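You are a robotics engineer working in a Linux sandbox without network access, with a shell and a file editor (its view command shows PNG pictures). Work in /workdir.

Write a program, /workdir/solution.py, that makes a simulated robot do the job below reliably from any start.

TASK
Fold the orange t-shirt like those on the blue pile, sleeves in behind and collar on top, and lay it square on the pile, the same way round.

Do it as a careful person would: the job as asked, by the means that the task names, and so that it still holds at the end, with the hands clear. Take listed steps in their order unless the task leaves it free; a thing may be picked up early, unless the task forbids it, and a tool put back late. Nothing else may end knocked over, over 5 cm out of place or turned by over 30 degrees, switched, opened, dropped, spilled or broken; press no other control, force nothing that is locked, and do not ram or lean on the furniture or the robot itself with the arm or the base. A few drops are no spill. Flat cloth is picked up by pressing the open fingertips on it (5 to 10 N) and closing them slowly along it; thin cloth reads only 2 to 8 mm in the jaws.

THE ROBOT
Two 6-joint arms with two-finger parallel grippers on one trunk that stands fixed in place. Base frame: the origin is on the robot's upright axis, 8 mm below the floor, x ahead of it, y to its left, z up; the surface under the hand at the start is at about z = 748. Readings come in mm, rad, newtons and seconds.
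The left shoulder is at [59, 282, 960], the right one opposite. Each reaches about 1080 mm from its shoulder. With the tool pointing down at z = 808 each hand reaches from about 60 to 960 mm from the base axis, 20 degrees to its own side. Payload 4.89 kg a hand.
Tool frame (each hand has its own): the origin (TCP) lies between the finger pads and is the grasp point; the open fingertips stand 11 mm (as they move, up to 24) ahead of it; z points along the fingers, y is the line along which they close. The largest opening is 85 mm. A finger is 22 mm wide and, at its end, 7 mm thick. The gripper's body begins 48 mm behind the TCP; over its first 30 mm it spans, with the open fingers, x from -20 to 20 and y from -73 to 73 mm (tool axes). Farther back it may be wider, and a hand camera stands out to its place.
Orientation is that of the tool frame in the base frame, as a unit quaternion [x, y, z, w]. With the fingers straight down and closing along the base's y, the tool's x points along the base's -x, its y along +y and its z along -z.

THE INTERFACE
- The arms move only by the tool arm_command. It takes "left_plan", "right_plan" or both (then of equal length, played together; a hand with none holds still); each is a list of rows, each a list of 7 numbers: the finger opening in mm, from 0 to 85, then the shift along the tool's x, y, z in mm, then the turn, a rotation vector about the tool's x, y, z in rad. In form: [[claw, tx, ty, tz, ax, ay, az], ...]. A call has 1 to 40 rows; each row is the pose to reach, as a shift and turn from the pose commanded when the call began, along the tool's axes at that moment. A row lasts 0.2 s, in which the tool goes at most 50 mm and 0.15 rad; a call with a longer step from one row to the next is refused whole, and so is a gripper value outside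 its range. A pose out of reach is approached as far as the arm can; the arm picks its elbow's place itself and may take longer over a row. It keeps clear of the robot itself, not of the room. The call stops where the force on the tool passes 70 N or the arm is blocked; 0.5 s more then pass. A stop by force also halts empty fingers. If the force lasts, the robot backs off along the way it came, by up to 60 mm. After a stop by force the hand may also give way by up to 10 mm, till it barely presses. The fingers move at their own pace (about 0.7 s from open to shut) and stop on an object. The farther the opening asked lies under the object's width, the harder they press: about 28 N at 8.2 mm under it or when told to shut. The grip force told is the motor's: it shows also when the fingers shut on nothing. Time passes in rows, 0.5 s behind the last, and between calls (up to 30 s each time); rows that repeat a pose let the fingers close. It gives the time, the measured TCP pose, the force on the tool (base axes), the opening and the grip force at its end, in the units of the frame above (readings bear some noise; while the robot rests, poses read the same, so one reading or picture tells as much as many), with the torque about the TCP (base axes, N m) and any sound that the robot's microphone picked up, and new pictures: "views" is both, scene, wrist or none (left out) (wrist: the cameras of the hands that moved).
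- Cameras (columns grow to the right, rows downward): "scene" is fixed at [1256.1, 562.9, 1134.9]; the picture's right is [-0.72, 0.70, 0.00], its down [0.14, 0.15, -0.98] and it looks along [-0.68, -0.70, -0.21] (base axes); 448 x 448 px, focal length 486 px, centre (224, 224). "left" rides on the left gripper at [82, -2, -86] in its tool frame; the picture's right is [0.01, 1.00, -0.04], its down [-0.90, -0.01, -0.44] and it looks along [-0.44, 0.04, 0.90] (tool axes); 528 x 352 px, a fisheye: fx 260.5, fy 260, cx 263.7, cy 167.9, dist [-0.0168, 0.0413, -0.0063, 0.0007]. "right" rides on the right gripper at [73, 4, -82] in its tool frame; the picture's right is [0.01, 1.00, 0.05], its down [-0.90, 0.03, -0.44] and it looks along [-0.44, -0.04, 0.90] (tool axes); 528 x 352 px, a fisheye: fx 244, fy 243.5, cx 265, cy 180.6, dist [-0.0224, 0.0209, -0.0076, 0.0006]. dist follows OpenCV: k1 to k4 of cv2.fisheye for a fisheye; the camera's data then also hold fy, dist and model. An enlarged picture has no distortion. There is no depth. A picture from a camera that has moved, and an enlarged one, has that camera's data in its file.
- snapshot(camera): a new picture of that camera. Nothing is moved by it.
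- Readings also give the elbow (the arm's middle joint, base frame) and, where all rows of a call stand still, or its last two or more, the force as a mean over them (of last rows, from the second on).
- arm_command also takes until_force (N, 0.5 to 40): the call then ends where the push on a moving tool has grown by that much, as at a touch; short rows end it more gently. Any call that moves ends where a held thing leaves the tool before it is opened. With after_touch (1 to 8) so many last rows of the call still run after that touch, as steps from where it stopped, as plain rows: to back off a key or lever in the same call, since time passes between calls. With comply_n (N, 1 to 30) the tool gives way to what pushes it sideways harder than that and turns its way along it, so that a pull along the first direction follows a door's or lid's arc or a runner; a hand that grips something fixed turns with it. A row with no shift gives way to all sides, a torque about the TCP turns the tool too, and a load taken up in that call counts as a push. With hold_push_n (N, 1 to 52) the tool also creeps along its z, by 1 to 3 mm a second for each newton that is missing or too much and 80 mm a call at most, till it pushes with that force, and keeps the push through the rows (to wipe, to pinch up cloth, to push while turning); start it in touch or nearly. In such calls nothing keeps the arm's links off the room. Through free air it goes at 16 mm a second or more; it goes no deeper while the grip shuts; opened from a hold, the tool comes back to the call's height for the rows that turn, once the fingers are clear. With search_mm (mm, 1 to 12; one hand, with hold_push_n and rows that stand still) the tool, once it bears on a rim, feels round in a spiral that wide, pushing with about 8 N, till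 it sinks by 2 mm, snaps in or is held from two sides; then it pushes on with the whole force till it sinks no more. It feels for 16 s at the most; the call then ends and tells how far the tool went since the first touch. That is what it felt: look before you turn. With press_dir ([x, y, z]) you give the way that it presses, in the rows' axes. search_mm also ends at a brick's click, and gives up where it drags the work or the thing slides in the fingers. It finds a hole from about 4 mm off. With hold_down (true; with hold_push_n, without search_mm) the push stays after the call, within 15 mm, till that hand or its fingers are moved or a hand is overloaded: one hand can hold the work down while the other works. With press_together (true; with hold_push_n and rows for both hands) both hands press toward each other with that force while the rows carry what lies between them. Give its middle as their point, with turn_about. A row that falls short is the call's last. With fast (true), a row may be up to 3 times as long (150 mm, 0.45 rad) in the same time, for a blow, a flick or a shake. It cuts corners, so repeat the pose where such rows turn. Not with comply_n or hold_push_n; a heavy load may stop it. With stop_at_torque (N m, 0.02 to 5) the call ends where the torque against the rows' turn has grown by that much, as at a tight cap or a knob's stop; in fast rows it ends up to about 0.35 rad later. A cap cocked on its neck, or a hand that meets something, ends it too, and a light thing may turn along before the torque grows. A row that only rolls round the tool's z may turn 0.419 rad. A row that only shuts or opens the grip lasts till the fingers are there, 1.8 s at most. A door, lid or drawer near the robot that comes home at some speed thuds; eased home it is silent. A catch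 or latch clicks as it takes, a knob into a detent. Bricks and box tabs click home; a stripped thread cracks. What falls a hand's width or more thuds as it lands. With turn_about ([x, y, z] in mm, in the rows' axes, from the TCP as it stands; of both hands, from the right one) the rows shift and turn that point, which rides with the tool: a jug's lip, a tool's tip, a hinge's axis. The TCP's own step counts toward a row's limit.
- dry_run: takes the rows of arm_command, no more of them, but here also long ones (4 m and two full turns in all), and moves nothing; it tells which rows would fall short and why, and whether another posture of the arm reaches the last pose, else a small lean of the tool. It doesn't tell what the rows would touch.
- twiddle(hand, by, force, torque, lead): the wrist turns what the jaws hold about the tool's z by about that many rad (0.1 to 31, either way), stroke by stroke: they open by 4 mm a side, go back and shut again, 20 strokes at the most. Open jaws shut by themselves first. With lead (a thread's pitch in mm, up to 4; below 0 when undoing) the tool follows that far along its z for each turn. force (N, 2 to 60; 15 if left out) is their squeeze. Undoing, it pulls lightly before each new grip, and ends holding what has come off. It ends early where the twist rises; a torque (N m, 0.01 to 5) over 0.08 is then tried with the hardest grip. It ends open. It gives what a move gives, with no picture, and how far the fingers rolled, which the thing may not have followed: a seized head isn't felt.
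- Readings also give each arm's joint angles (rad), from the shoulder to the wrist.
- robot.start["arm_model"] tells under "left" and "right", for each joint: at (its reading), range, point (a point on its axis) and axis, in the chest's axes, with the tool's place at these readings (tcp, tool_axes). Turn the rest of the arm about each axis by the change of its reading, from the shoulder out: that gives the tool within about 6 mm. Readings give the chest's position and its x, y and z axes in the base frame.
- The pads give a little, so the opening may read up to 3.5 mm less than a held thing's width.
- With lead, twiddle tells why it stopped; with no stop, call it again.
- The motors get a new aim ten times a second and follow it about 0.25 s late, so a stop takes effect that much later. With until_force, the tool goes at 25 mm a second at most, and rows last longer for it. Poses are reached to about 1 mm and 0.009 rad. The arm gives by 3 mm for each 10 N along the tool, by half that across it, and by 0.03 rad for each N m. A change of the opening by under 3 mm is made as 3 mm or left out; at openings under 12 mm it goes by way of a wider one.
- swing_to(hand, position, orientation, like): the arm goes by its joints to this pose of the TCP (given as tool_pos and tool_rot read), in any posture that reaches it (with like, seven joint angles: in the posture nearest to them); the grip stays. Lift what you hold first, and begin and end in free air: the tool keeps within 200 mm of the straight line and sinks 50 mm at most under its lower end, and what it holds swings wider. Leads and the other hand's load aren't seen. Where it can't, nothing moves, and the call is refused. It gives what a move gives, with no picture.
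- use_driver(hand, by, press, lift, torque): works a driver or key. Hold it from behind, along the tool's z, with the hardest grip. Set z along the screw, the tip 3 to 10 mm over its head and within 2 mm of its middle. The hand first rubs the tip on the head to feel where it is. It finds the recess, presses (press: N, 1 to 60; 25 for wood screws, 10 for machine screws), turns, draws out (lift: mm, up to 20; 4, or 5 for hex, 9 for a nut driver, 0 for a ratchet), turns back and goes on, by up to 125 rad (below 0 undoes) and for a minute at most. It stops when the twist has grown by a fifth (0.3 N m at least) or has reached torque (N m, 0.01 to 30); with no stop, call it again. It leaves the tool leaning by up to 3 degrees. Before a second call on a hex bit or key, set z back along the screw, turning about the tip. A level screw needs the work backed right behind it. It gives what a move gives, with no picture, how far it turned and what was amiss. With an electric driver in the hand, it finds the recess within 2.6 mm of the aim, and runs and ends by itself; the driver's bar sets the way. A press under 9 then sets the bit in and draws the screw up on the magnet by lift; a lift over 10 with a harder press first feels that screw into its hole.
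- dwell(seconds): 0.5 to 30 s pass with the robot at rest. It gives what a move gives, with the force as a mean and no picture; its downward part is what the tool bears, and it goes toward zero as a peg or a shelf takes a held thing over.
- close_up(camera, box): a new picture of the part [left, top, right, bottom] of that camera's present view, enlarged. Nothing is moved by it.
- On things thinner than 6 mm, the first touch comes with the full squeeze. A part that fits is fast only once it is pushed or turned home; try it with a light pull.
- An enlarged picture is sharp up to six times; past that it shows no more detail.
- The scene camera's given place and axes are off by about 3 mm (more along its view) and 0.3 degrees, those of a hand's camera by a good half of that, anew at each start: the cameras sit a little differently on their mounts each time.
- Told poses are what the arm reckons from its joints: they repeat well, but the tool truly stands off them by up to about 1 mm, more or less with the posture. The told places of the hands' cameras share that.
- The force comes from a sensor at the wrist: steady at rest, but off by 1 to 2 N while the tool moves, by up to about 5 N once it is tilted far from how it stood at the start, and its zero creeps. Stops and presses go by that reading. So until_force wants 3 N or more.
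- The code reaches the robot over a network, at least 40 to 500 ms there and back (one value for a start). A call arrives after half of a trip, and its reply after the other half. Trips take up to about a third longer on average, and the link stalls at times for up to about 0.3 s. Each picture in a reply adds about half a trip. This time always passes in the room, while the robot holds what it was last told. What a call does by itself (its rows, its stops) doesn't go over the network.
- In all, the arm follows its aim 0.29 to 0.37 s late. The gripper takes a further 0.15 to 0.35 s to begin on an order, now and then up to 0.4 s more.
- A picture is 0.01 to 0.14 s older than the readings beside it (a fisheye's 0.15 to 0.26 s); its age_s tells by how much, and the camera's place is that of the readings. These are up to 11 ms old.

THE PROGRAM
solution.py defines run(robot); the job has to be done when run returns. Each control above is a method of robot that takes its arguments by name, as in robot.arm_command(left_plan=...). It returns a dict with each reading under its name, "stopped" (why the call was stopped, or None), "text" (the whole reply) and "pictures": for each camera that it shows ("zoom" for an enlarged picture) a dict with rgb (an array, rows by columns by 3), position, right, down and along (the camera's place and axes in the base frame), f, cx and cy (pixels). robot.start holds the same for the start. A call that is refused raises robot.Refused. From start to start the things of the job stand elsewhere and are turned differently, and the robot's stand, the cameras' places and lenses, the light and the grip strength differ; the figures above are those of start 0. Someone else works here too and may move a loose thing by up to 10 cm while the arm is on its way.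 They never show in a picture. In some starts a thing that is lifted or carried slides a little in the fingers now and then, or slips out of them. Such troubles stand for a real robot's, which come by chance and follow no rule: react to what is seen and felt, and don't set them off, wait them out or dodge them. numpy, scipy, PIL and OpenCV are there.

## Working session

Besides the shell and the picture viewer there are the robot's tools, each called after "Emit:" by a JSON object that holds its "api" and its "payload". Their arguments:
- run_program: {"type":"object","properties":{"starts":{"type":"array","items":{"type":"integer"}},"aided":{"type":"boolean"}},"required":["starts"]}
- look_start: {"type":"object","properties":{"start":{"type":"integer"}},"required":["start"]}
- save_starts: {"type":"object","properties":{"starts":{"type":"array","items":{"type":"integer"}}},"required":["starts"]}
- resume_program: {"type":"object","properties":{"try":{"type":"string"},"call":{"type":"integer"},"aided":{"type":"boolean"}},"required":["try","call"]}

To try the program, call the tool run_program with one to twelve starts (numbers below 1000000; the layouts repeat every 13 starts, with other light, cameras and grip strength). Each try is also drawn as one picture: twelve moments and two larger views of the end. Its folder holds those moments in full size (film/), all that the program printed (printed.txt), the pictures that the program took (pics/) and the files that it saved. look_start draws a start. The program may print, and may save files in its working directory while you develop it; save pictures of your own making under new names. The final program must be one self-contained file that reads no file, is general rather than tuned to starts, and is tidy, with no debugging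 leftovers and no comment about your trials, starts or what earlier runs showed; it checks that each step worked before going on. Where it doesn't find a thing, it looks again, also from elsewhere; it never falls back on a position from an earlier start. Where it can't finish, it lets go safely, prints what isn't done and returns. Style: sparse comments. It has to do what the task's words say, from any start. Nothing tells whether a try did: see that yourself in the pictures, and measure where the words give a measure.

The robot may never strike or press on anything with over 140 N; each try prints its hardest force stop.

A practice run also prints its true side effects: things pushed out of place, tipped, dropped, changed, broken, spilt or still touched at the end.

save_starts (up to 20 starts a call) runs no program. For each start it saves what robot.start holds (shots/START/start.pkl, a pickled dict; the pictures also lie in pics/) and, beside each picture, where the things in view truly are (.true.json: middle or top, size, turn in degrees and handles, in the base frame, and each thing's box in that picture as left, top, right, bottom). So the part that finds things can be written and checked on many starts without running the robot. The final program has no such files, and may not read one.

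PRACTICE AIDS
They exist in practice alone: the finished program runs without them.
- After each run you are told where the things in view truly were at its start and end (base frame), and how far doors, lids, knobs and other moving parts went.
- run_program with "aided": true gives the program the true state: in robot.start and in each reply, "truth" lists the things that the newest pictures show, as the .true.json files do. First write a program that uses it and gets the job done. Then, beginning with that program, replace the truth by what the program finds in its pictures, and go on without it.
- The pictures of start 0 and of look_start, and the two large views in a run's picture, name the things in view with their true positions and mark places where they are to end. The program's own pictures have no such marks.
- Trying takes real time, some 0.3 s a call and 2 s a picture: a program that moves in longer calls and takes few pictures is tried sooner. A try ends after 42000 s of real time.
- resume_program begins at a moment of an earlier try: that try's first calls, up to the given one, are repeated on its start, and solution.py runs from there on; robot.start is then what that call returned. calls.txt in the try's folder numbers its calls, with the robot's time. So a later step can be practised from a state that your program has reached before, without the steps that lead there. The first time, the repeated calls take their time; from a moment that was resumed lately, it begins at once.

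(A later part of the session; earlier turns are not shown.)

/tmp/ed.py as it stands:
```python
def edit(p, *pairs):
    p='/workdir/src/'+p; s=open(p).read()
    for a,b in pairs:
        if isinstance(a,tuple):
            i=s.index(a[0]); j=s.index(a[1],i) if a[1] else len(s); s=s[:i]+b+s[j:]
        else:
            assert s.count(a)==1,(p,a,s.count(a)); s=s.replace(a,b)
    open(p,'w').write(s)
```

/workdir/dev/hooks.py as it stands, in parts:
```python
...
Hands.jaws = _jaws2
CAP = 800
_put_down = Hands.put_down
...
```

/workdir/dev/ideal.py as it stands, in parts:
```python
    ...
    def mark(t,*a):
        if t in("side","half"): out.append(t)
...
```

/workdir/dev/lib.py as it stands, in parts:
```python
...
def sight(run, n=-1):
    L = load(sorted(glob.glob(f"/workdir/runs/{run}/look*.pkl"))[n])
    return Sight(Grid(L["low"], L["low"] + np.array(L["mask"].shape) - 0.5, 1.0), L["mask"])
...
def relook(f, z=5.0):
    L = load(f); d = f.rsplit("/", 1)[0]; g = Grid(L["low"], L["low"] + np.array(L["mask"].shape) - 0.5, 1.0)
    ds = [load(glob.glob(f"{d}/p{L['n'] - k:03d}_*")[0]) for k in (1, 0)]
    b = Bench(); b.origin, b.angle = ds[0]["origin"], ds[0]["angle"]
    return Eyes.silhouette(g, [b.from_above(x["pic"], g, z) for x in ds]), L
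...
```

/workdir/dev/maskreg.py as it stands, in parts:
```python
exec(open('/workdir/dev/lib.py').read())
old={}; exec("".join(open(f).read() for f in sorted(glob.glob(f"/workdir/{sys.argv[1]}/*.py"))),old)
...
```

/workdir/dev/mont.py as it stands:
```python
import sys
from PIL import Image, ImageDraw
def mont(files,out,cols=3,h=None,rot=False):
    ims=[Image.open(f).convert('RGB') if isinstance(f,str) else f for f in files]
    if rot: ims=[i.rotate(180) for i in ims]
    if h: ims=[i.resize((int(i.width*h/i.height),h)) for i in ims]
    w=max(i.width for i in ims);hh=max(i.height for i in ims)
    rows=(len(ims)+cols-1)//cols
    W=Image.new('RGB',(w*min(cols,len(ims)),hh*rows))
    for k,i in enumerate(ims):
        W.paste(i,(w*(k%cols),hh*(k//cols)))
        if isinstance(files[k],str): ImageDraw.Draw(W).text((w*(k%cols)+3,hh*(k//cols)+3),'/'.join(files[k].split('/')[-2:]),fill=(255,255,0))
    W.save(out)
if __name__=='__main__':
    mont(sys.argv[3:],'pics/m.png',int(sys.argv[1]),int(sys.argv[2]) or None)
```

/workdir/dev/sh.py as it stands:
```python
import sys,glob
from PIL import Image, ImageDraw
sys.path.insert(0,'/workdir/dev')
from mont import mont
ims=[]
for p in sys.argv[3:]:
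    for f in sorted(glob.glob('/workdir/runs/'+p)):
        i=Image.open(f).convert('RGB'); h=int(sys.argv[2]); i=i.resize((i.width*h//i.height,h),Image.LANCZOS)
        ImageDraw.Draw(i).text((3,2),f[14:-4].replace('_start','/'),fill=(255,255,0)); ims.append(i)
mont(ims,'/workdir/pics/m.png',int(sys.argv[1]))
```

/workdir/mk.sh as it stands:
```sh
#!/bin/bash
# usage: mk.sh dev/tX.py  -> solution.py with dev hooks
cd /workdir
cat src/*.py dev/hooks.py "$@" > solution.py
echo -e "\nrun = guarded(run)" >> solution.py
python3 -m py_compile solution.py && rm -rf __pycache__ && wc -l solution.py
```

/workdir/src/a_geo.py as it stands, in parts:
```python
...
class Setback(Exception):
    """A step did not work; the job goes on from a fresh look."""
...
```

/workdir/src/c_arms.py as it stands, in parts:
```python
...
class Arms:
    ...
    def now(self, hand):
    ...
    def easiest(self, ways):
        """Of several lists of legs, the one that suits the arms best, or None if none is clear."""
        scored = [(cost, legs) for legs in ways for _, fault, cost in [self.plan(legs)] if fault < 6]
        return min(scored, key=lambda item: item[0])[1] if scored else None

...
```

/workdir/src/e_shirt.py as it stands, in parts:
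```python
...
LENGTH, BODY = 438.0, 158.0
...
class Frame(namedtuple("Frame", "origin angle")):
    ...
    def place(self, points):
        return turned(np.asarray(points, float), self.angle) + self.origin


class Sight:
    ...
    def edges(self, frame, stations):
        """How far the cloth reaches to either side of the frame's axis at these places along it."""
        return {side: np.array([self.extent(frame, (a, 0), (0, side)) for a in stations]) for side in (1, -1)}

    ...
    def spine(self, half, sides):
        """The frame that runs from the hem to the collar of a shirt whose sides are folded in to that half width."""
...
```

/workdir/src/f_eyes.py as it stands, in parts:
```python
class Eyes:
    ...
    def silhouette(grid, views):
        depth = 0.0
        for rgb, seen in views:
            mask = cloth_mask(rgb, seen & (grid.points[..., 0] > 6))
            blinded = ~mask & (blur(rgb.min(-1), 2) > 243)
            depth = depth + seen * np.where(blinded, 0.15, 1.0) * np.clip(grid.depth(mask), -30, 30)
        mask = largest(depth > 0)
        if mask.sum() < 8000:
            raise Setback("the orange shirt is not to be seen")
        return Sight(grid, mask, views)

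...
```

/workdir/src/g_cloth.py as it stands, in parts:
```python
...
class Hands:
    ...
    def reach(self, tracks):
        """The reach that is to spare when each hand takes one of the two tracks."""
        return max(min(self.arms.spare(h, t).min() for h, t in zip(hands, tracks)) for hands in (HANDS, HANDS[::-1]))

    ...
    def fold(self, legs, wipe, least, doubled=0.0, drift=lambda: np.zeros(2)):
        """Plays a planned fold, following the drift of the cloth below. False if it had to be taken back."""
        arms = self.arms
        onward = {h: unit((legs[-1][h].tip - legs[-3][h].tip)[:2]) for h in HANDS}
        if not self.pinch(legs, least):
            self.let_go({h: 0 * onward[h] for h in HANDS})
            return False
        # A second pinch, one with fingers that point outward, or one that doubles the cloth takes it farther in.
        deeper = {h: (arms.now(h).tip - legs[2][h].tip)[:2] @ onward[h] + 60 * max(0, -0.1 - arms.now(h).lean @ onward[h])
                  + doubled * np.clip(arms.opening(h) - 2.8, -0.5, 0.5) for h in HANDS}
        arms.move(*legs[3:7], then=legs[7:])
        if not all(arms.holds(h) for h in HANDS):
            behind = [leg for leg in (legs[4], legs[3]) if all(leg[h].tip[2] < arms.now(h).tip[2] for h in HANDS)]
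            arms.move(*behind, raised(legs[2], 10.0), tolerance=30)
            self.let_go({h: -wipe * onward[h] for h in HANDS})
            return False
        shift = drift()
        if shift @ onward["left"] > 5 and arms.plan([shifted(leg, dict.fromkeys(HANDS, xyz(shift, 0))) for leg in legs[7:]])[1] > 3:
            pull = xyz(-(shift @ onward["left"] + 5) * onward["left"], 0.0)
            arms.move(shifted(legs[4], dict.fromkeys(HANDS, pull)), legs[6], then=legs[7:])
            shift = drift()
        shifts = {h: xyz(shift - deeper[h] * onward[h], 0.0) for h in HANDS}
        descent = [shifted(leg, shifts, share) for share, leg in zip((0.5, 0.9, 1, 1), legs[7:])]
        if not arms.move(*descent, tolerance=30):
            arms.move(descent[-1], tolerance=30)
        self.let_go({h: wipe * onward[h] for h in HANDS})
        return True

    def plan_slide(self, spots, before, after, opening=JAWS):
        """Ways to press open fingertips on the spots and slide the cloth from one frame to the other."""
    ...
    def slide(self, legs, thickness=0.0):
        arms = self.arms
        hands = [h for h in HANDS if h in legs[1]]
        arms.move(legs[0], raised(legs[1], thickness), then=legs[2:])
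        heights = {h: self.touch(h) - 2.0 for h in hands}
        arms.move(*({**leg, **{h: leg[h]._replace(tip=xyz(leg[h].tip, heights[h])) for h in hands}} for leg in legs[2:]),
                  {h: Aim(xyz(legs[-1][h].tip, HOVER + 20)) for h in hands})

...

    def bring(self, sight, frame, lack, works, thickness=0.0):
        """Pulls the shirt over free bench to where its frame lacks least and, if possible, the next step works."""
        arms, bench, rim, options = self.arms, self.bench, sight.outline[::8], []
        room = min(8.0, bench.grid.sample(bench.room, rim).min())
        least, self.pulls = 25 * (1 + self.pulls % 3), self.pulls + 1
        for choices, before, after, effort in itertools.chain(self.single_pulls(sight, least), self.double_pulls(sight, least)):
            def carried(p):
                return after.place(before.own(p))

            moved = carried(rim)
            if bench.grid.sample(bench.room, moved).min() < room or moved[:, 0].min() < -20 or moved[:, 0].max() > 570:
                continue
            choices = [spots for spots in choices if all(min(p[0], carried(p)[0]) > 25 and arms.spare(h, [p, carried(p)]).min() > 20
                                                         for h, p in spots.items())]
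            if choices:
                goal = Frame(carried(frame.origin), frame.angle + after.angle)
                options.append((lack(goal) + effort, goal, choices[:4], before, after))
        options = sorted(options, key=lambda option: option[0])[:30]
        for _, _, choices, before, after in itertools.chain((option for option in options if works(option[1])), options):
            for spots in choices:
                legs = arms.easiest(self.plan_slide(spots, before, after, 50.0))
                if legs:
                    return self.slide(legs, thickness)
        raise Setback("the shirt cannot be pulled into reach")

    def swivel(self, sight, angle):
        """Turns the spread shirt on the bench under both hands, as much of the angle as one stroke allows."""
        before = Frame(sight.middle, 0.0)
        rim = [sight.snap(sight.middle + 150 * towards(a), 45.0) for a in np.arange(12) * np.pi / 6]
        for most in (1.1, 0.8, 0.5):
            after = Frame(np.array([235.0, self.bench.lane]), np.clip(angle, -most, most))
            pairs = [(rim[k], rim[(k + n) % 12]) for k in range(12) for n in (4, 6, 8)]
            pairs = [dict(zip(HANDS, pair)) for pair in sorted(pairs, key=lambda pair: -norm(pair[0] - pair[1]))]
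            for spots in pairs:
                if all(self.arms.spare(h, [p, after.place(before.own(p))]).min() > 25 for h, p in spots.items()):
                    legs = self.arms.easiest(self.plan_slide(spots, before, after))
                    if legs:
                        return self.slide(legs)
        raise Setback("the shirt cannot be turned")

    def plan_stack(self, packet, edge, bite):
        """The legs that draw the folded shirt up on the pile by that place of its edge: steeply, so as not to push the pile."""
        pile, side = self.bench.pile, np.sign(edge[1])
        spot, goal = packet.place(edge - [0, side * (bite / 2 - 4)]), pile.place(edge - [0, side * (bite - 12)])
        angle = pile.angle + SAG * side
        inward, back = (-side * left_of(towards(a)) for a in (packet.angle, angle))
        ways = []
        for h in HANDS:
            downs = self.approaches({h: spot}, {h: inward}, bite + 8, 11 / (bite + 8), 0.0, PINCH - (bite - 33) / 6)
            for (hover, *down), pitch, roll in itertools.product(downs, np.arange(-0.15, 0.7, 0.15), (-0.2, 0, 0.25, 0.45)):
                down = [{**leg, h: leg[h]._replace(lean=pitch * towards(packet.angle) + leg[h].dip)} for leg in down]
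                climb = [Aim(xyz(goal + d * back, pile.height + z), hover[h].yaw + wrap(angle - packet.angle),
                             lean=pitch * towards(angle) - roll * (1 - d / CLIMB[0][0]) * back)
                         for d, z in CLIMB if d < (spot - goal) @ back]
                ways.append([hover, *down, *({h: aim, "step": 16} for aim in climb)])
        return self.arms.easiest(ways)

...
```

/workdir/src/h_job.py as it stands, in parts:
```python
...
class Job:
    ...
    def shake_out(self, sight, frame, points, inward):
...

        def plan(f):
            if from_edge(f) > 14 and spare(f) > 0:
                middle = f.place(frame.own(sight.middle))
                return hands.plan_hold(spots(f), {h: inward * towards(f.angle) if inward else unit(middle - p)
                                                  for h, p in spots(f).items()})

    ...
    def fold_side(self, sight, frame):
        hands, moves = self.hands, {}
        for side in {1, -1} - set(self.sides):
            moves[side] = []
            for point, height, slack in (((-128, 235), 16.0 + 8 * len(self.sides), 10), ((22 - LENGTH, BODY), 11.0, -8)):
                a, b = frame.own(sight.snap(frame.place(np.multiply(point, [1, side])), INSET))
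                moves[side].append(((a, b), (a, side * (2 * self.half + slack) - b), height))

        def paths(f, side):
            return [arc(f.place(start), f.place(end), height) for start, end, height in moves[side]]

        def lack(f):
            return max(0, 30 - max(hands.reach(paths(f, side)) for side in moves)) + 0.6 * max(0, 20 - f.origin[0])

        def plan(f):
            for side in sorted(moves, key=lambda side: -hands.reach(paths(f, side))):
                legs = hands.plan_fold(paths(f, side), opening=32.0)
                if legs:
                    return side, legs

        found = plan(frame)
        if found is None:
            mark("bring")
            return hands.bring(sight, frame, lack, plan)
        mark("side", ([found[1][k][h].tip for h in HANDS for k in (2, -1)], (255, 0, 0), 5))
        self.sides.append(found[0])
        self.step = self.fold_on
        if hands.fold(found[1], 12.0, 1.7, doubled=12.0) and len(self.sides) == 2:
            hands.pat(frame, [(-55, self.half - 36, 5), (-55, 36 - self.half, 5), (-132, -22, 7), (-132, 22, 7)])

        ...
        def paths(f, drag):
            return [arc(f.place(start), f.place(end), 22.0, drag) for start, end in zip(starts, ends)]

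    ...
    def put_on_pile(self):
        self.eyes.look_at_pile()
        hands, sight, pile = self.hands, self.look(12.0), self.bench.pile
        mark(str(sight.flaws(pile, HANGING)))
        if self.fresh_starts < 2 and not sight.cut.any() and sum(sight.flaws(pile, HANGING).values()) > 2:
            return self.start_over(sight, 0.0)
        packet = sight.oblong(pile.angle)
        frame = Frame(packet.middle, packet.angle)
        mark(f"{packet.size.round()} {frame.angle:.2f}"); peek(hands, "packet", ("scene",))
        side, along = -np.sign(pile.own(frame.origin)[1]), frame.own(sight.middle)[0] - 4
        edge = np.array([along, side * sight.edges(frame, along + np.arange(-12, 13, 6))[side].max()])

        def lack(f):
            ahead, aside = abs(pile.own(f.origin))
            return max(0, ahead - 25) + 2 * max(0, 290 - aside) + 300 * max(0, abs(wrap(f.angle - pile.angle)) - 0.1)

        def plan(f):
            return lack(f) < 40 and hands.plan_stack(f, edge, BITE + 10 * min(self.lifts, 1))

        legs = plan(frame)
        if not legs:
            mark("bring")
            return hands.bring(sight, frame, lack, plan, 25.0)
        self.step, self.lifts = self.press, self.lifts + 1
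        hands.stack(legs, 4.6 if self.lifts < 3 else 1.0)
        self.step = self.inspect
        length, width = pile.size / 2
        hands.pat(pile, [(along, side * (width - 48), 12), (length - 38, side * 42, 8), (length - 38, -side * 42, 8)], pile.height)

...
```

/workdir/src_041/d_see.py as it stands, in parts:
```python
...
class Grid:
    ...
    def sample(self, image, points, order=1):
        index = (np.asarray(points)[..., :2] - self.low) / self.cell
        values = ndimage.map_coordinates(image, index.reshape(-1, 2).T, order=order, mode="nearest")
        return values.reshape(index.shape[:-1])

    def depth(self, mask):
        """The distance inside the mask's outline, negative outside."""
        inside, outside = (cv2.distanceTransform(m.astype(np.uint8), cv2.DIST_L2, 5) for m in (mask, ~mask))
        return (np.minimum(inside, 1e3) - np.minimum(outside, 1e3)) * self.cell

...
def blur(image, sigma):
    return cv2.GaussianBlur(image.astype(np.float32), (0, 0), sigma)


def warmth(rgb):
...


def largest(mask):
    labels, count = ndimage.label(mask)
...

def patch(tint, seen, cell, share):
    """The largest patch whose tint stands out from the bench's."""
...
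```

View /workdir/pics/m.png

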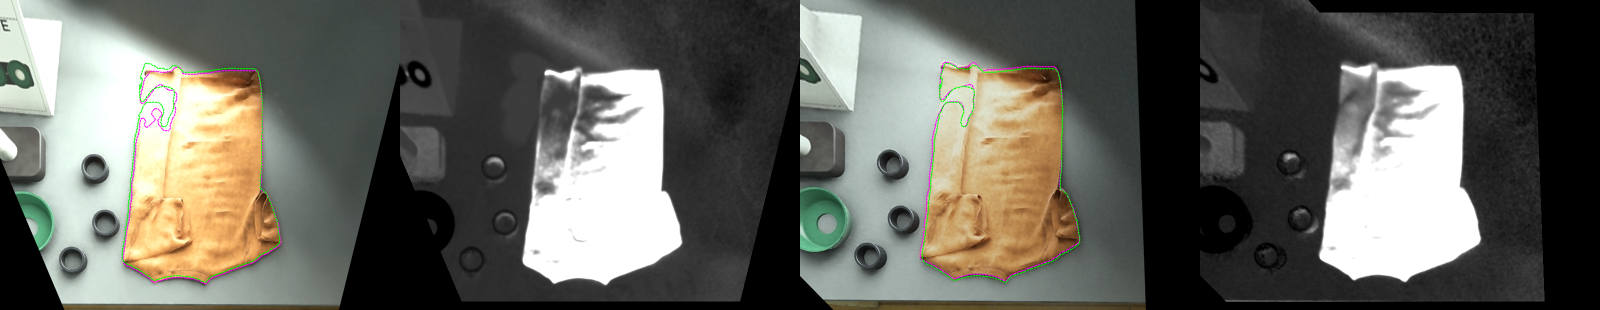

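```bash
cd /workdir; python3 - <<'E'
exec(open('/workdir/dev/lib.py').read())
s,L=relook('/workdir/runs/041_start150/look088.pkl',8.0)
f=s.spine(90,[-1]); np.set_printoptions(linewidth=200)
for rgb,seen in s.views:
    B=blur(rgb,1.2); T=blur(warmth(rgb),1.2); core=patch(T,seen&(s.grid.points[...,0]>6),1.0,.5); away=ndimage.distance_transform_edt(~core)
    print('bluemax',B[...,2].max(),'usual',np.median(T[seen&(away>14)&(away<60)]),'redmed',np.median(B[...,0][core]))
    for side in (-1,):
      for a in (-340,-370):
        p=f.place([(a,side*b) for b in (20,40,60,75,100,120)])
        print([tuple(int(s.grid.sample(B[...,c],q[None])[0]) for c in range(3))+(round(float(s.grid.sample(T,q[None])[0]),3),) for q in p])
E
cat dev/maskreg.py
```

```text
bluemax 255.0 usual -0.0085092485 redmed 242.92209
[(254, 253, 202, 0.111), (254, 254, 241, 0.026), (254, 253, 211, 0.089), (254, 254, 245, 0.018), (254, 254, 254, -0.0), (254, 254, 253, 0.002)]
[(254, 254, 247, 0.015), (254, 254, 254, 0.002), (254, 254, 228, 0.054), (254, 254, 243, 0.023), (254, 254, 251, 0.006), (253, 254, 241, 0.024)]
bluemax 242.25067 usual -0.01875017 redmed 187.15163
[(217, 208, 176, 0.101), (220, 220, 197, 0.053), (214, 198, 161, 0.135), (219, 221, 197, 0.051), (220, 225, 200, 0.045), (220, 232, 218, 0.004)]
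[(218, 212, 182, 0.087), (221, 221, 197, 0.056), (218, 210, 180, 0.09), (221, 216, 187, 0.081), (220, 226, 202, 0.041), (219, 220, 193, 0.06)]
exec(open('/workdir/dev/lib.py').read())
old={}; exec("".join(open(f).read() for f in sorted(glob.glob(f"/workdir/{sys.argv[1]}/*.py"))),old)
from multiprocessing import Pool
def one(f):
    s,L=relook(f); o=old['Eyes'].silhouette(s.grid,s.views); d=(s.mask^o.mask).sum()
    return f,d,(draw(s.views[0][0],s.grid,[(o.outline,(255,0,255),1),(s.outline,(0,255,0),1)],f[18:-4],400) if d>400 else None)
cv2.setNumThreads(1)
R=Pool(2).map(one,looks(sys.argv[2])); print(len(R),[(r[0][18:-4],int(r[1])) for r in R if r[2]])
ims=[r[2] for r in sorted(R,key=lambda r:-r[1]) if r[2]][:8]
W=Image.new('RGB',(1600,310*max(1,(len(ims)+3)//4)))
for k,i in enumerate(ims): W.paste(i,(400*(k%4),310*(k//4)))
W.save('/workdir/pics/m.png')
```

```bash
cd /workdir/dev; python3 - <<'E'
from ed import edit
edit('f_eyes.py',("        depth = 0.0\n","        depth, glare = 0.0, True\n"),
("""        mask = largest(depth > 0)
""","""            red = blur(rgb[..., 0], 2) * seen
            glare &= ~seen | (red > max(np.percentile(red, 99) - 15, 200))
        mask = largest(depth > 0)
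        bays = grid.depth(grid.depth(mask) > -50) > 51
        mask = largest(mask | (bays & glare & np.any([seen for _, seen in views], 0)))
"""))
E
cd ..; python3 dev/maskreg.py src_041 '041*/look*' | cut -c1-700 && echo ok
```

```text
152 [('start150/look088', 2375), ('start150/look092', 1490)]
ok
```

```bash
cd /workdir; python3 -c "
from PIL import Image
Image.open('pics/m.png').crop((0,0,800,310)).save('pics/m.png')"
```

```text
(no output)
```

View /workdir/pics/m.png

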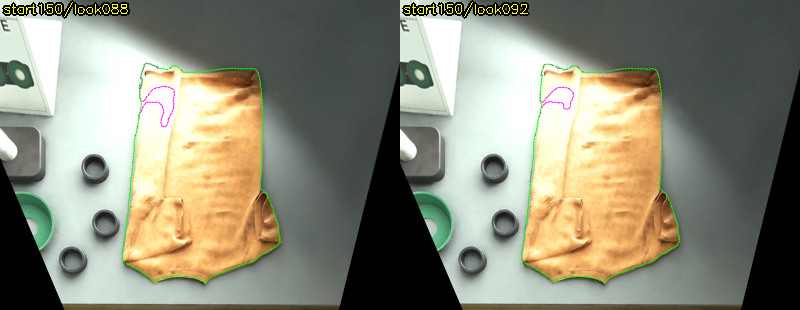

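```bash
cd /workdir/dev; cat ideal.py; python3 - <<'E'
from ed import edit
edit('g_cloth.py',
('''    def bring(self, sight, frame, lack, works, thickness=0.0):
        """Pulls the shirt over free bench to where its frame lacks least and, if possible, the next step works."""
''','''    def plan_pull(self, sight, frame, lack, *tests):
        """The legs that pull the shirt over free bench to where its frame lacks least and passes the first test it can."""
'''),
("        least, self.pulls = 25 * (1 + self.pulls % 3), self.pulls + 1\n","        least = 25 * (1 + self.pulls % 3)\n"),
(("        for _, _, choices, before, after in itertools.chain((option","    def swivel"),'''        for test, (_, goal, choices, before, after) in itertools.product(tests, options):
            for spots in choices if test(goal) else ():
                legs = arms.easiest(self.plan_slide(spots, before, after, 50.0))
                if legs:
                    self.pulls += 1
                    return legs
        return None

    def bring(self, sight, frame, lack, *tests, thickness=0.0):
        legs = self.plan_pull(sight, frame, lack, *tests, lambda goal: True)
        if legs is None:
            self.pulls += 1
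            raise Setback("the shirt cannot be pulled into reach")
        self.slide(legs, thickness)

'''))
edit('h_job.py',
("lack, plan, 25.0)","lack, plan, thickness=25.0)"),
("max(0, 30 - max(hands.reach(paths(f, side))","max(0, 45 - max(hands.reach(paths(f, side))"),
('''        def plan(f):
            for side in sorted''','''        def plan(f, slack=0.5):
            for side in sorted'''),
("opening=32.0)","opening=32.0, slack=slack)"),
('''        found = plan(frame)
        if found is None:
            mark("bring")
            return hands.bring(sight, frame, lack, plan)
        mark("side"''','''        square = plan(frame)
        found = square or plan(frame, 1.2)
        if found is None:
            mark("bring")
            return hands.bring(sight, frame, lack, plan, lambda f: plan(f, 1.2))
        pull = None if square or hands.pulls else hands.plan_pull(sight, frame, lack, plan)
        if pull:
            mark("bring2")
            return hands.slide(pull)
        mark("side"'''))
E
```

```text
import sys,os; sys.argv=['','none']
exec(open('/workdir/dev/policy.py').read())
# whole fold sequence on ideal silhouettes
for n in eval(os.environ.get("N","range(13)")):
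    j=mockjob(n); j.bench.clutter=ndimage.binary_opening(j.bench.clutter,iterations=6); j.bench.map_obstacles(); st={"f":Frame(np.array([25.,j.bench.lane]),np.pi),"half":False}; out[:]=[n,j.bench.lane]; t=time.time()
    def look(*a):
        put(j.arms,j.eyes.posts); j.arms.claw=dict.fromkeys(HANDS,85.)
        lim=[s*(92 if s in j.sides else 300) for s in (-1,1)]; P=PATTERN[(PATTERN[:,1]>=lim[0])&(PATTERN[:,1]<=lim[1])]
        if st["half"]: P=np.c_[np.minimum(-460-P[:,0],-230),P[:,1]]
        s=synth(st["f"].place(P)); s.neckline=lambda f:0; return s
    j.eyes.look=look; j.eyes.look_at_pile=lambda:None
    def slide(legs,*a):
        h=[h for h in HANDS if h in legs[1]][0]; p,q=legs[2][h],legs[-1][h]; f=st["f"]; st["f"]=Frame(q.tip[:2]+turned(f.origin-p.tip[:2],q.yaw-p.yaw),f.angle+q.yaw-p.yaw); out.append(f"{sum(h in legs[1] for h in HANDS)}h{st['f'].origin.round()}{np.degrees(wrap(st['f'].angle-np.pi)):.0f}")
    j.hands.slide=slide
    def mark(t,*a):
        if t in("side","half"): out.append(t)
    of=j.hands.fold
    def fold(legs,w,least=0,doubled=0,drift=None):
        of(legs,w,0.6); out.pop()
        if drift:
            st["half"]=True; d=(legs[-1]["left"].tip-legs[2]["left"].tip)[:2]; d=d-391*unit(d); st["f"]=st["f"]._replace(origin=st["f"].origin+d); out.append(round(norm(d)))
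        return True
    def stack(legs,least):
        h=[h for h in HANDS if h in legs[1]][0]; P=j.arms.plan(legs)[0][-len(legs)+2:]; l=np.array([p[h].lean for p in P]); out.append(f"stack {l.min(0).round(1)}{l.max(0).round(1)}")
    j.hands.stack=stack
    j.hands.fold=fold; j.step=j.spread; j.inspect=lambda:None; ez=j.arms.easiest; j.arms.easiest=lambda w:(lambda r:(r is None and sys._getframe(2).f_code.co_name=="pat" and out.append("NO"),r)[1])(ez(w))
    try:
        for k in range(10):
            j.step()
            if j.step==j.inspect: break
    except Exception as e: out.append(repr(e)+str([t.name for t in traceback.extract_tb(e.__traceback__)[1:]]))
    print(*out,round(time.time()-t))
```

```bash
cd /workdir/dev; python3 - <<'E'
from ed import edit
edit('g_cloth.py',("side * (bite - 12)])","side * (bite / 2 + 4)])"),
("60 * max(0, -0.1 - arms.now(h).lean @ onward[h])","80 * np.clip(-0.1 - arms.now(h).lean @ onward[h], 0, 0.3)"))
edit('h_job.py',("plan(frame, 1.2)","plan(frame, 1.5)"),("plan(f, 1.2)","plan(f, 1.5)"),
("""        hands, moves = self.hands, {}
""","""        hands, moves = self.hands, {}
        wide = sum(np.clip(sight.edges(frame, [-70])[side][0] - self.half, -8, 15) for side in self.sides)
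        grips = ((-128, 235), 16.0 + 8 * len(self.sides), 8 - 1.2 * wide), ((22 - LENGTH, BODY), 11.0, -8)
"""),
("in (((-128, 235), 16.0 + 8 * len(self.sides), 10), ((22 - LENGTH, BODY), 11.0, -8)):","in grips:"))
E
cd ..; (N="range(0,13,2)" OMP_NUM_THREADS=1 OPENBLAS_NUM_THREADS=1 python3 dev/ideal.py > /tmp/a.txt & N="range(1,13,2)" OMP_NUM_THREADS=1 OPENBLAS_NUM_THREADS=1 python3 dev/ideal.py > /tmp/b.txt; wait); cat /tmp/a.txt /tmp/b.txt | sort -n | sed 's/stack.*pat//' | cut -c1-170
```

```text
0 48.0 2h[  6. 108.]-4 side 2h[  6. -42.]-4 side pat 1h[ 31. -46.]-4 half 273 pat 1h[-178.   10.]-4  13
1 18.0 side 2h[ 25. -82.]0 side pat half 273 pat 1h[-189.  -37.]0  11
2 50.0 side side pat half 213 pat  7
3 34.0 side 2h[ 25. 184.]0 side pat half 168 pat  7
4 46.0 side 2h[  25. -129.]0 side pat half 198 pat 1h[-136.  -88.]9  12
5 -32.0 side 2h[25. 43.]0 side pat half 168 pat  9
6 10.0 side 2h[ 1. 58.]5 side pat 2h[37. 94.]5 half 168 pat  11
7 -2.0 side 2h[ 25. 173.]0 side pat half 168 pat  8
8 58.0 side 2h[ 25. 233.]0 side pat half 168 pat  8
9 44.0 side 2h[  25. -131.]0 side pat half 213 pat 1h[-132.  -49.]0  12
10 76.0 side 2h[-14. -74.]9 side pat 1h[ 36. -67.]9 half 228 pat 1h[-154.  -44.]4  13
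11 50.0 side side pat half 168 pat  7
12 -30.0 2h[-10. -65.]0 side 2h[-4. 62.]-7 side pat 2h[43. 82.]-7 half 198 pat  11
```

```bash
cd /workdir; sed -i 's/^CAP = 800/CAP = 1150/' dev/hooks.py; ./mk.sh; rm -rf src_043; cp -r src src_043
```

```text
1716 solution.py
```

Emit:
{"api": "run_program", "payload": {"starts": [159,160,161,162,163,164,165,166,167,168,169,170], "aided": true}}

```text
start 159: the program ran to its end; ended at 408 s after 161 calls; force stops 0; side effects: none; picture: runs/043_start159/film.png
truly, at the start (base frame, mm): orange t-shirt middle [759.0, 43.0, 773.0], its own corners (two of the hem, then the upper outer ends) [[778.0, 43.0, 748.0], [728.0, 87.0, 748.0], [695.0, 114.0, 752.0], [845.0, -5.0, 748.0]], the middle of its top edge [722.0, 152.0, 748.0], 24% lying open; shade ring middle [565.0, 413.0, 756.0], turned 20.0 degrees; shade ring middle [687.0, 388.0, 756.0], turned -22.0 degrees; folded blue t-shirt middle [845.0, -293.0, 778.0], turned -78.0 degrees; folded blue t-shirt middle [857.0, -299.0, 757.0], turned -81.0 degrees; enamel shade middle [648.0, 552.0, 760.0], turned 16.0 degrees
truly, at the end (base frame, mm): orange t-shirt middle [835.0, -299.0, 801.0], its own corners (two of the hem, then the upper outer ends) [[904.0, -264.0, 798.0], [912.0, -321.0, 802.0], [860.0, -242.0, 797.0], [891.0, -331.0, 807.0]], the middle of its top edge [952.0, -274.0, 792.0], 28% lying open; shade ring middle [565.0, 413.0, 756.0], turned 20.0 degrees; enamel shade middle [648.0, 552.0, 760.0], turned 16.0 degrees; shade ring middle [687.0, 388.0, 756.0], turned -22.0 degrees
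FINAL far/left [6. 2.] near/right [6. 4.] size [225. 186.] turn 4 top 36
Done: the folded shirt lies square on the pile.

start 160: the program ran to its end; ended at 417 s after 172 calls; force stops 0; side effects: none; picture: runs/043_start160/film.png
truly, at the start (base frame, mm): orange t-shirt middle [850.0, -173.0, 771.0], its own corners (two of the hem, then the upper outer ends) [[869.0, -177.0, 747.0], [829.0, -124.0, 747.0], [803.0, -90.0, 751.0], [924.0, -239.0, 746.0]], the middle of its top edge [838.0, -58.0, 747.0], 24% lying open; shade ring middle [703.0, 231.0, 754.0], turned 40.0 degrees; shade ring middle [776.0, 200.0, 754.0], turned -41.0 degrees; folded blue t-shirt middle [742.0, -498.0, 777.0], turned -95.0 degrees; enamel shade middle [780.0, 347.0, 758.0], turned 40.0 degrees; folded blue t-shirt middle [752.0, -506.0, 755.0], turned -97.0 degrees; shade ring middle [888.0, 196.0, 754.0], turned -14.0 degrees
truly, at the end (base frame, mm): orange t-shirt middle [725.0, -504.0, 800.0], its own corners (two of the hem, then the upper outer ends) [[795.0, -488.0, 794.0], [798.0, -530.0, 796.0], [766.0, -464.0, 807.0], [742.0, -465.0, 795.0]], the middle of its top edge [841.0, -516.0, 794.0], 28% lying open
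FINAL far/left [-0. -7.] near/right [13. 12.] size [227. 188.] turn 3 top 38
Done: the folded shirt lies square on the pile.

start 161: the program ran to its end; ended at 378 s after 159 calls; force stops 0; side effects: none; picture: runs/043_start161/film.png
truly, at the start (base frame, mm): orange t-shirt middle [846.0, -219.0, 767.0], its own corners (two of the hem, then the upper outer ends) [[856.0, -235.0, 742.0], [865.0, -169.0, 743.0], [870.0, -127.0, 747.0], [853.0, -317.0, 742.0]], the middle of its top edge [917.0, -128.0, 743.0], 24% lying open; shade ring middle [749.0, 100.0, 750.0], turned -4.0 degrees; folded blue t-shirt middle [679.0, -598.0, 772.0], turned -103.0 degrees; folded blue t-shirt middle [688.0, -608.0, 751.0], turned -106.0 degrees; enamel shade middle [822.0, 249.0, 754.0], turned -7.0 degrees
truly, at the end (base frame, mm): orange t-shirt middle [665.0, -600.0, 796.0], its own corners (two of the hem, then the upper outer ends) [[755.0, -586.0, 796.0], [736.0, -620.0, 794.0], [674.0, -696.0, 783.0], [681.0, -503.0, 787.0]], the middle of its top edge [753.0, -620.0, 784.0], 26% lying open; folded blue t-shirt middle [679.0, -598.0, 772.0], turned -103.0 degrees
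FINAL far/left [-8.  5.] near/right [3. 9.] size [211. 198.] turn 2 top 38
Done: the folded shirt lies square on the pile.

start 162: the program ran to its end; ended at 395 s after 153 calls; force stops 0; side effects: none; picture: runs/043_start162/film.png
truly, at the start (base frame, mm): orange t-shirt middle [749.0, 13.0, 767.0], its own corners (two of the hem, then the upper outer ends) [[763.0, 0.0, 743.0], [752.0, 66.0, 743.0], [744.0, 107.0, 747.0], [785.0, -79.0, 742.0]], the middle of its top edge [789.0, 120.0, 743.0], 24% lying open; folded blue t-shirt middle [714.0, -375.0, 773.0], turned -98.0 degrees; shade ring middle [713.0, 406.0, 750.0], turned 23.0 degrees; folded blue t-shirt middle [724.0, -384.0, 751.0], turned -100.0 degrees; shade ring middle [788.0, 353.0, 750.0], turned 18.0 degrees
truly, at the end (base frame, mm): orange t-shirt middle [699.0, -378.0, 797.0], its own corners (two of the hem, then the upper outer ends) [[784.0, -355.0, 792.0], [758.0, -419.0, 793.0], [757.0, -343.0, 806.0], [718.0, -309.0, 794.0]], the middle of its top edge [813.0, -395.0, 787.0], 28% lying open; folded blue t-shirt middle [714.0, -375.0, 773.0], turned -98.0 degrees
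FINAL far/left [3. 1.] near/right [10.  7.] size [226. 192.] turn 3 top 40
Done: the folded shirt lies square on the pile.

start 163: the program ran to its end; ended at 435 s after 168 calls; force stops 0; side effects: none; picture: runs/043_start163/film.png
truly, at the start (base frame, mm): orange t-shirt middle [786.0, 75.0, 775.0], its own corners (two of the hem, then the upper outer ends) [[804.0, 70.0, 750.0], [767.0, 125.0, 750.0], [742.0, 159.0, 754.0], [857.0, 6.0, 750.0]], the middle of its top edge [778.0, 190.0, 750.0], 24% lying open; shade ring middle [721.0, 385.0, 758.0], turned 4.0 degrees; shade ring middle [641.0, 442.0, 758.0], turned -38.0 degrees; folded blue t-shirt middle [834.0, -314.0, 780.0], turned -82.0 degrees; folded blue t-shirt middle [845.0, -321.0, 759.0], turned -85.0 degrees; shade ring middle [827.0, 419.0, 758.0], turned 1.0 degrees; enamel shade middle [697.0, 543.0, 762.0], turned 50.0 degrees
truly, at the end (base frame, mm): orange t-shirt middle [823.0, -328.0, 803.0], its own corners (two of the hem, then the upper outer ends) [[899.0, -310.0, 805.0], [905.0, -350.0, 798.0], [851.0, -276.0, 800.0], [877.0, -363.0, 804.0]], the middle of its top edge [939.0, -309.0, 792.0], 27% lying open; shade ring middle [641.0, 442.0, 758.0], turned -38.0 degrees; enamel shade middle [697.0, 543.0, 762.0], turned 50.0 degrees
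FINAL far/left [ 5. -8.] near/right [ 5. 11.] size [226. 184.] turn 1 top 35
Done: the folded shirt lies square on the pile.

start 164: the program ran to its end; ended at 422 s after 159 calls; force stops 0; side effects: none; picture: runs/043_start164/film.png
truly, at the start (base frame, mm): orange t-shirt middle [782.0, -23.0, 759.0], its own corners (two of the hem, then the upper outer ends) [[798.0, -33.0, 734.0], [774.0, 30.0, 735.0], [758.0, 69.0, 739.0], [835.0, -106.0, 734.0]], the middle of its top edge [800.0, 90.0, 735.0], 24% lying open; shade ring middle [622.0, 357.0, 742.0], turned 18.0 degrees; shade ring middle [708.0, 350.0, 742.0], turned -30.0 degrees; folded blue t-shirt middle [866.0, -331.0, 764.0], turned -78.0 degrees; folded blue t-shirt middle [878.0, -336.0, 743.0], turned -81.0 degrees; shade ring middle [804.0, 399.0, 742.0], turned -23.0 degrees; enamel shade middle [617.0, 502.0, 746.0], turned 47.0 degrees
truly, at the end (base frame, mm): orange t-shirt middle [852.0, -341.0, 788.0], its own corners (two of the hem, then the upper outer ends) [[924.0, -300.0, 788.0], [940.0, -349.0, 780.0], [878.0, -413.0, 787.0], [885.0, -321.0, 790.0]], the middle of its top edge [965.0, -316.0, 776.0], 27% lying open; enamel shade middle [617.0, 502.0, 746.0], turned 47.0 degrees; shade ring middle [622.0, 357.0, 742.0], turned 18.0 degrees
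FINAL far/left [2. 5.] near/right [10.  6.] size [223. 190.] turn 5 top 36
Done: the folded shirt lies square on the pile.

start 165: the program ran to its end; ended at 472 s after 186 calls; force stops 0; side effects: none; picture: runs/043_start165/film.png
truly, at the start (base frame, mm): orange t-shirt middle [767.0, 367.0, 761.0], its own corners (two of the hem, then the upper outer ends) [[786.0, 367.0, 736.0], [734.0, 408.0, 736.0], [700.0, 434.0, 740.0], [856.0, 323.0, 736.0]], the middle of its top edge [725.0, 474.0, 736.0], 24% lying open; shade ring middle [439.0, 594.0, 744.0], turned -26.0 degrees; shade ring middle [506.0, 643.0, 744.0], turned 59.0 degrees; enamel shade middle [376.0, 749.0, 748.0], turned 24.0 degrees; shade ring middle [564.0, 694.0, 744.0], turned 1.0 degrees; folded blue t-shirt middle [900.0, 49.0, 766.0], turned -58.0 degrees
truly, at the end (base frame, mm): orange t-shirt middle [889.0, 43.0, 789.0], its own corners (two of the hem, then the upper outer ends) [[947.0, 92.0, 787.0], [964.0, 57.0, 785.0], [882.0, 115.0, 799.0], [858.0, 116.0, 783.0]], the middle of its top edge [998.0, 96.0, 779.0], 27% lying open; shade ring middle [439.0, 594.0, 744.0], turned -26.0 degrees; shade ring middle [506.0, 643.0, 744.0], turned 59.0 degrees; shade ring middle [564.0, 694.0, 744.0], turned 1.0 degrees; enamel shade middle [376.0, 749.0, 748.0], turned 24.0 degrees
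FINAL far/left [ 8. -0.] near/right [4. 4.] size [233. 187.] turn 0 top 36
Done: the folded shirt lies square on the pile.

start 166: the program ran to its end; ended at 434 s after 181 calls; force stops 0; side effects: none; picture: runs/043_start166/film.png
truly, at the start (base frame, mm): orange t-shirt middle [835.0, -235.0, 774.0], its own corners (two of the hem, then the upper outer ends) [[853.0, -242.0, 750.0], [819.0, -184.0, 750.0], [797.0, -148.0, 754.0], [902.0, -308.0, 749.0]], the middle of its top edge [834.0, -120.0, 750.0], 24% lying open; folded blue t-shirt middle [763.0, -537.0, 780.0], turned -100.0 degrees; shade ring middle [776.0, 228.0, 757.0], turned -3.0 degrees; folded blue t-shirt middle [772.0, -547.0, 758.0], turned -103.0 degrees
truly, at the end (base frame, mm): orange t-shirt middle [750.0, -538.0, 803.0], its own corners (two of the hem, then the upper outer ends) [[826.0, -524.0, 806.0], [815.0, -574.0, 800.0], [792.0, -537.0, 810.0], [775.0, -468.0, 798.0]], the middle of its top edge [854.0, -570.0, 794.0], 27% lying open
FINAL far/left [-0. -0.] near/right [ 4. 10.] size [223. 194.] turn -0 top 38
Done: the folded shirt lies square on the pile.

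start 167: the program ran to its end; ended at 373 s after 151 calls; force stops 0; side effects: none; picture: runs/043_start167/film.png
truly, at the start (base frame, mm): orange t-shirt middle [828.0, -228.0, 756.0], its own corners (two of the hem, then the upper outer ends) [[847.0, -231.0, 731.0], [801.0, -182.0, 732.0], [772.0, -152.0, 736.0], [909.0, -286.0, 731.0]], the middle of its top edge [802.0, -116.0, 732.0], 24% lying open; folded blue t-shirt middle [739.0, -555.0, 761.0], turned -92.0 degrees; shade ring middle [672.0, 166.0, 739.0], turned 30.0 degrees; folded blue t-shirt middle [750.0, -563.0, 740.0], turned -95.0 degrees; shade ring middle [749.0, 166.0, 739.0], turned 0.0 degrees
truly, at the end (base frame, mm): orange t-shirt middle [729.0, -571.0, 784.0], its own corners (two of the hem, then the upper outer ends) [[817.0, -534.0, 782.0], [814.0, -602.0, 786.0], [761.0, -610.0, 781.0], [735.0, -571.0, 780.0]], the middle of its top edge [835.0, -595.0, 773.0], 28% lying open; enamel shade middle [695.0, 473.0, 743.0], turned -17.0 degrees
FINAL far/left [2. 1.] near/right [-1. 22.] size [221. 202.] turn -2 top 35
Done: the folded shirt lies square on the pile.

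start 168: the program ran to its end; ended at 455 s after 169 calls; force stops 0; side effects: none; picture: runs/043_start168/film.png
truly, at the start (base frame, mm): orange t-shirt middle [913.0, -241.0, 761.0], its own corners (two of the hem, then the upper outer ends) [[928.0, -253.0, 737.0], [914.0, -187.0, 737.0], [905.0, -146.0, 741.0], [951.0, -332.0, 736.0]], the middle of its top edge [950.0, -132.0, 737.0], 24% lying open; shade ring middle [720.0, 101.0, 744.0], turned -57.0 degrees; shade ring middle [838.0, 65.0, 744.0], turned -21.0 degrees; enamel shade middle [830.0, 182.0, 748.0], turned 2.0 degrees
truly, at the end (base frame, mm): orange t-shirt middle [735.0, -622.0, 789.0], its own corners (two of the hem, then the upper outer ends) [[811.0, -622.0, 787.0], [808.0, -679.0, 785.0], [777.0, -590.0, 786.0], [759.0, -660.0, 788.0]], the middle of its top edge [840.0, -641.0, 779.0], 27% lying open
FINAL far/left [ 5. -4.] near/right [-2. 13.] size [220. 194.] turn 1 top 37
Done: the folded shirt lies square on the pile.

start 169: the program ran to its end; ended at 438 s after 180 calls; force stops 0; side effects: none; picture: runs/043_start169/film.png
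truly, at the start (base frame, mm): orange t-shirt middle [906.0, -282.0, 774.0], its own corners (two of the hem, then the upper outer ends) [[920.0, -295.0, 749.0], [911.0, -229.0, 749.0], [904.0, -187.0, 753.0], [938.0, -375.0, 749.0]], the middle of its top edge [950.0, -176.0, 749.0], 24% lying open; folded blue t-shirt middle [751.0, -605.0, 779.0], turned -101.0 degrees
truly, at the end (base frame, mm): orange t-shirt middle [737.0, -611.0, 803.0], its own corners (two of the hem, then the upper outer ends) [[830.0, -607.0, 800.0], [808.0, -639.0, 802.0], [775.0, -577.0, 802.0], [749.0, -678.0, 799.0]], the middle of its top edge [849.0, -622.0, 791.0], 25% lying open
FINAL far/left [  6. -11.] near/right [2. 6.] size [230. 175.] turn 2 top 38
Done: the folded shirt lies square on the pile.

start 170: the program ran to its end; ended at 457 s after 186 calls; force stops 0; side effects: none; picture: runs/043_start170/film.png
truly, at the start (base frame, mm): orange t-shirt middle [824.0, -247.0, 760.0], its own corners (two of the hem, then the upper outer ends) [[830.0, -265.0, 736.0], [852.0, -202.0, 736.0], [864.0, -162.0, 740.0], [811.0, -345.0, 736.0]], the middle of its top edge [910.0, -172.0, 736.0], 24% lying open; folded blue t-shirt middle [591.0, -539.0, 766.0], turned -130.0 degrees; folded blue t-shirt middle [594.0, -552.0, 745.0], turned -133.0 degrees
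truly, at the end (base frame, mm): orange t-shirt middle [581.0, -531.0, 790.0], its own corners (two of the hem, then the upper outer ends) [[652.0, -564.0, 793.0], [601.0, -601.0, 787.0], [633.0, -535.0, 800.0], [642.0, -493.0, 784.0]], the middle of its top edge [647.0, -613.0, 778.0], 28% lying open; folded blue t-shirt middle [591.0, -539.0, 766.0], turned -130.0 degrees; folded blue t-shirt middle [594.0, -552.0, 745.0], turned -133.0 degrees
FINAL far/left [5. 6.] near/right [ 6. 16.] size [229. 205.] turn -3 top 43
Done: the folded shirt lies square on the pile.
```

```bash
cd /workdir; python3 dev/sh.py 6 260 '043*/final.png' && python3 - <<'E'
import shutil; shutil.copy('/workdir/pics/m.png','/workdir/pics/f.png')
E
python3 dev/stacks.py '043*' 190 | cut -c1-170; cat dev/ends.py | head -20
```

```text
159 r pk [236 189] -1d [ 45 510] grip [-10 -75] ln [-0.0, 0.21] [0.0, 0.0] o [6.4, 6.4, 6.4, 6.4, 6.4] [6 2] [6 4] size [225 186] turn 4 top 36
160 r pk [236 186] -4d [-18 285] grip [-10 -73] ln [0.01, 0.21] [0.0, 0.0] o [7.3, 7.3, 6.8, 6.8, 6.8] [-0 -7] [13 12] size [227 188] turn 3 top 38
161 r pk [230 186] 0d [ 20 378] grip [ -7 -75] ln [-0.0, 0.21] [0.0, 0.0] o [7.6, 7.6, 7.2, 7.2, 7.2] [-8  5] [3 9] size [211 198] turn 2 top 38
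162 r pk [241 176] 3d [ 55 468] grip [-13 -69] ln [-0.02, 0.21] [0.0, 0.0] o [6.8, 6.8, 6.5, 6.5, 6.5] [3 1] [10  7] size [226 192] turn 3 top 40
163 r pk [232 184] 2d [ 50 505] grip [ -7 -73] ln [-0.01, 0.21] [0.0, 0.0] o [10.8, 10.8, 10.0, 10.0, 10.0] [ 5 -8] [ 5 11] size [226 184] turn 1 top 35
164 r pk [233 186] -1d [ 47 556] grip [-10 -73] ln [-0.0, 0.21] [0.0, 0.0] o [7.9, 7.9, 7.9, 7.9, 7.9] [2 5] [10  6] size [223 190] turn 5 top 36
165 l pk [239 182] -3d [ 12 293] grip [-10 -72] ln [0.15, 0.21] [0.14, -0.25] o [6.8, 6.8, 6.0, 6.0, 6.0] [ 8 -0] [4 4] size [233 187] turn 0 top 36
166 r pk [234 190] 3d [  0 298] grip [-10 -74] ln [-0.02, 0.21] [0.0, 0.0] o [6.5, 6.5, 6.0, 6.0, 6.0] [-0 -0] [ 4 10] size [223 194] turn -0 top 38
167 r pk [226 200] 3d [ 20 431] grip [ -8 -82] ln [-0.01, 0.21] [0.0, 0.0] o [8.7, 8.7, 8.7, 8.7, 8.7] [2 1] [-1 22] size [221 202] turn -2 top 35
168 r pk [229 188] -4d [ 37 478] grip [ -8 -74] ln [0.01, 0.21] [0.0, 0.0] o [7.2, 7.2, 6.8, 6.8, 6.8] [ 5 -4] [-2 13] size [220 194] turn 1 top 37
169 r pk [233 174] -3d [-65 307] grip [-10 -68] ln [0.01, 0.21] [0.0, 0.0] o [6.8, 6.8, 6.8, 6.8, 6.8] [  6 -11] [2 6] size [230 175] turn 2 top 38
170 r pk [244 188] 5d [-33 284] grip [ -9 -74] ln [0.13, 0.22] [0.14, -0.26] o [6.0, 6.0, 6.0, 6.0, 6.0] [5 6] [ 6 16] size [229 205] turn -3 top 43
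import pickle,glob,sys,numpy as np
for pat in sys.argv[1].split(','):
  for r in sorted(glob.glob('/workdir/runs/'+pat)):
    fs=sorted(glob.glob(r+'/p*.pkl'))
    if not fs or not glob.glob(r+'/final.png'): continue
    d=pickle.load(open(fs[-1],'rb'))
    o=[t for t in d['truth'] if t['name'].startswith('orange')]
    if not o: continue
    o=o[0]; b=max((t for t in d['truth'] if 'blue' in t['name']),key=lambda t:t['centre'][2])
    a=np.radians(b['yaw']+90); R=np.array([[np.cos(a),np.sin(a)],[-np.sin(a),np.cos(a)]])
    f=lambda p:(np.array(p)[...,:2]-b['centre'][:2])@R.T
    n=f(o['neck']); h=f(o['own_corners'][:2]); c=f(o['corners'])
    print(r[-12:],'size',b['size'][:2],'neck',n.round(),'z',o['neck'][2]-b['foot_top_z'][1],'hem',h.round().astype(int).tolist(),'over',round(n[0]+13-h[:,0].mean()),'ctr',f(o['centre']).round(),'corners',c.round().astype(int).tolist(),'top',o['top_z']-b['foot_top_z'][1], o['lies_open'])
```

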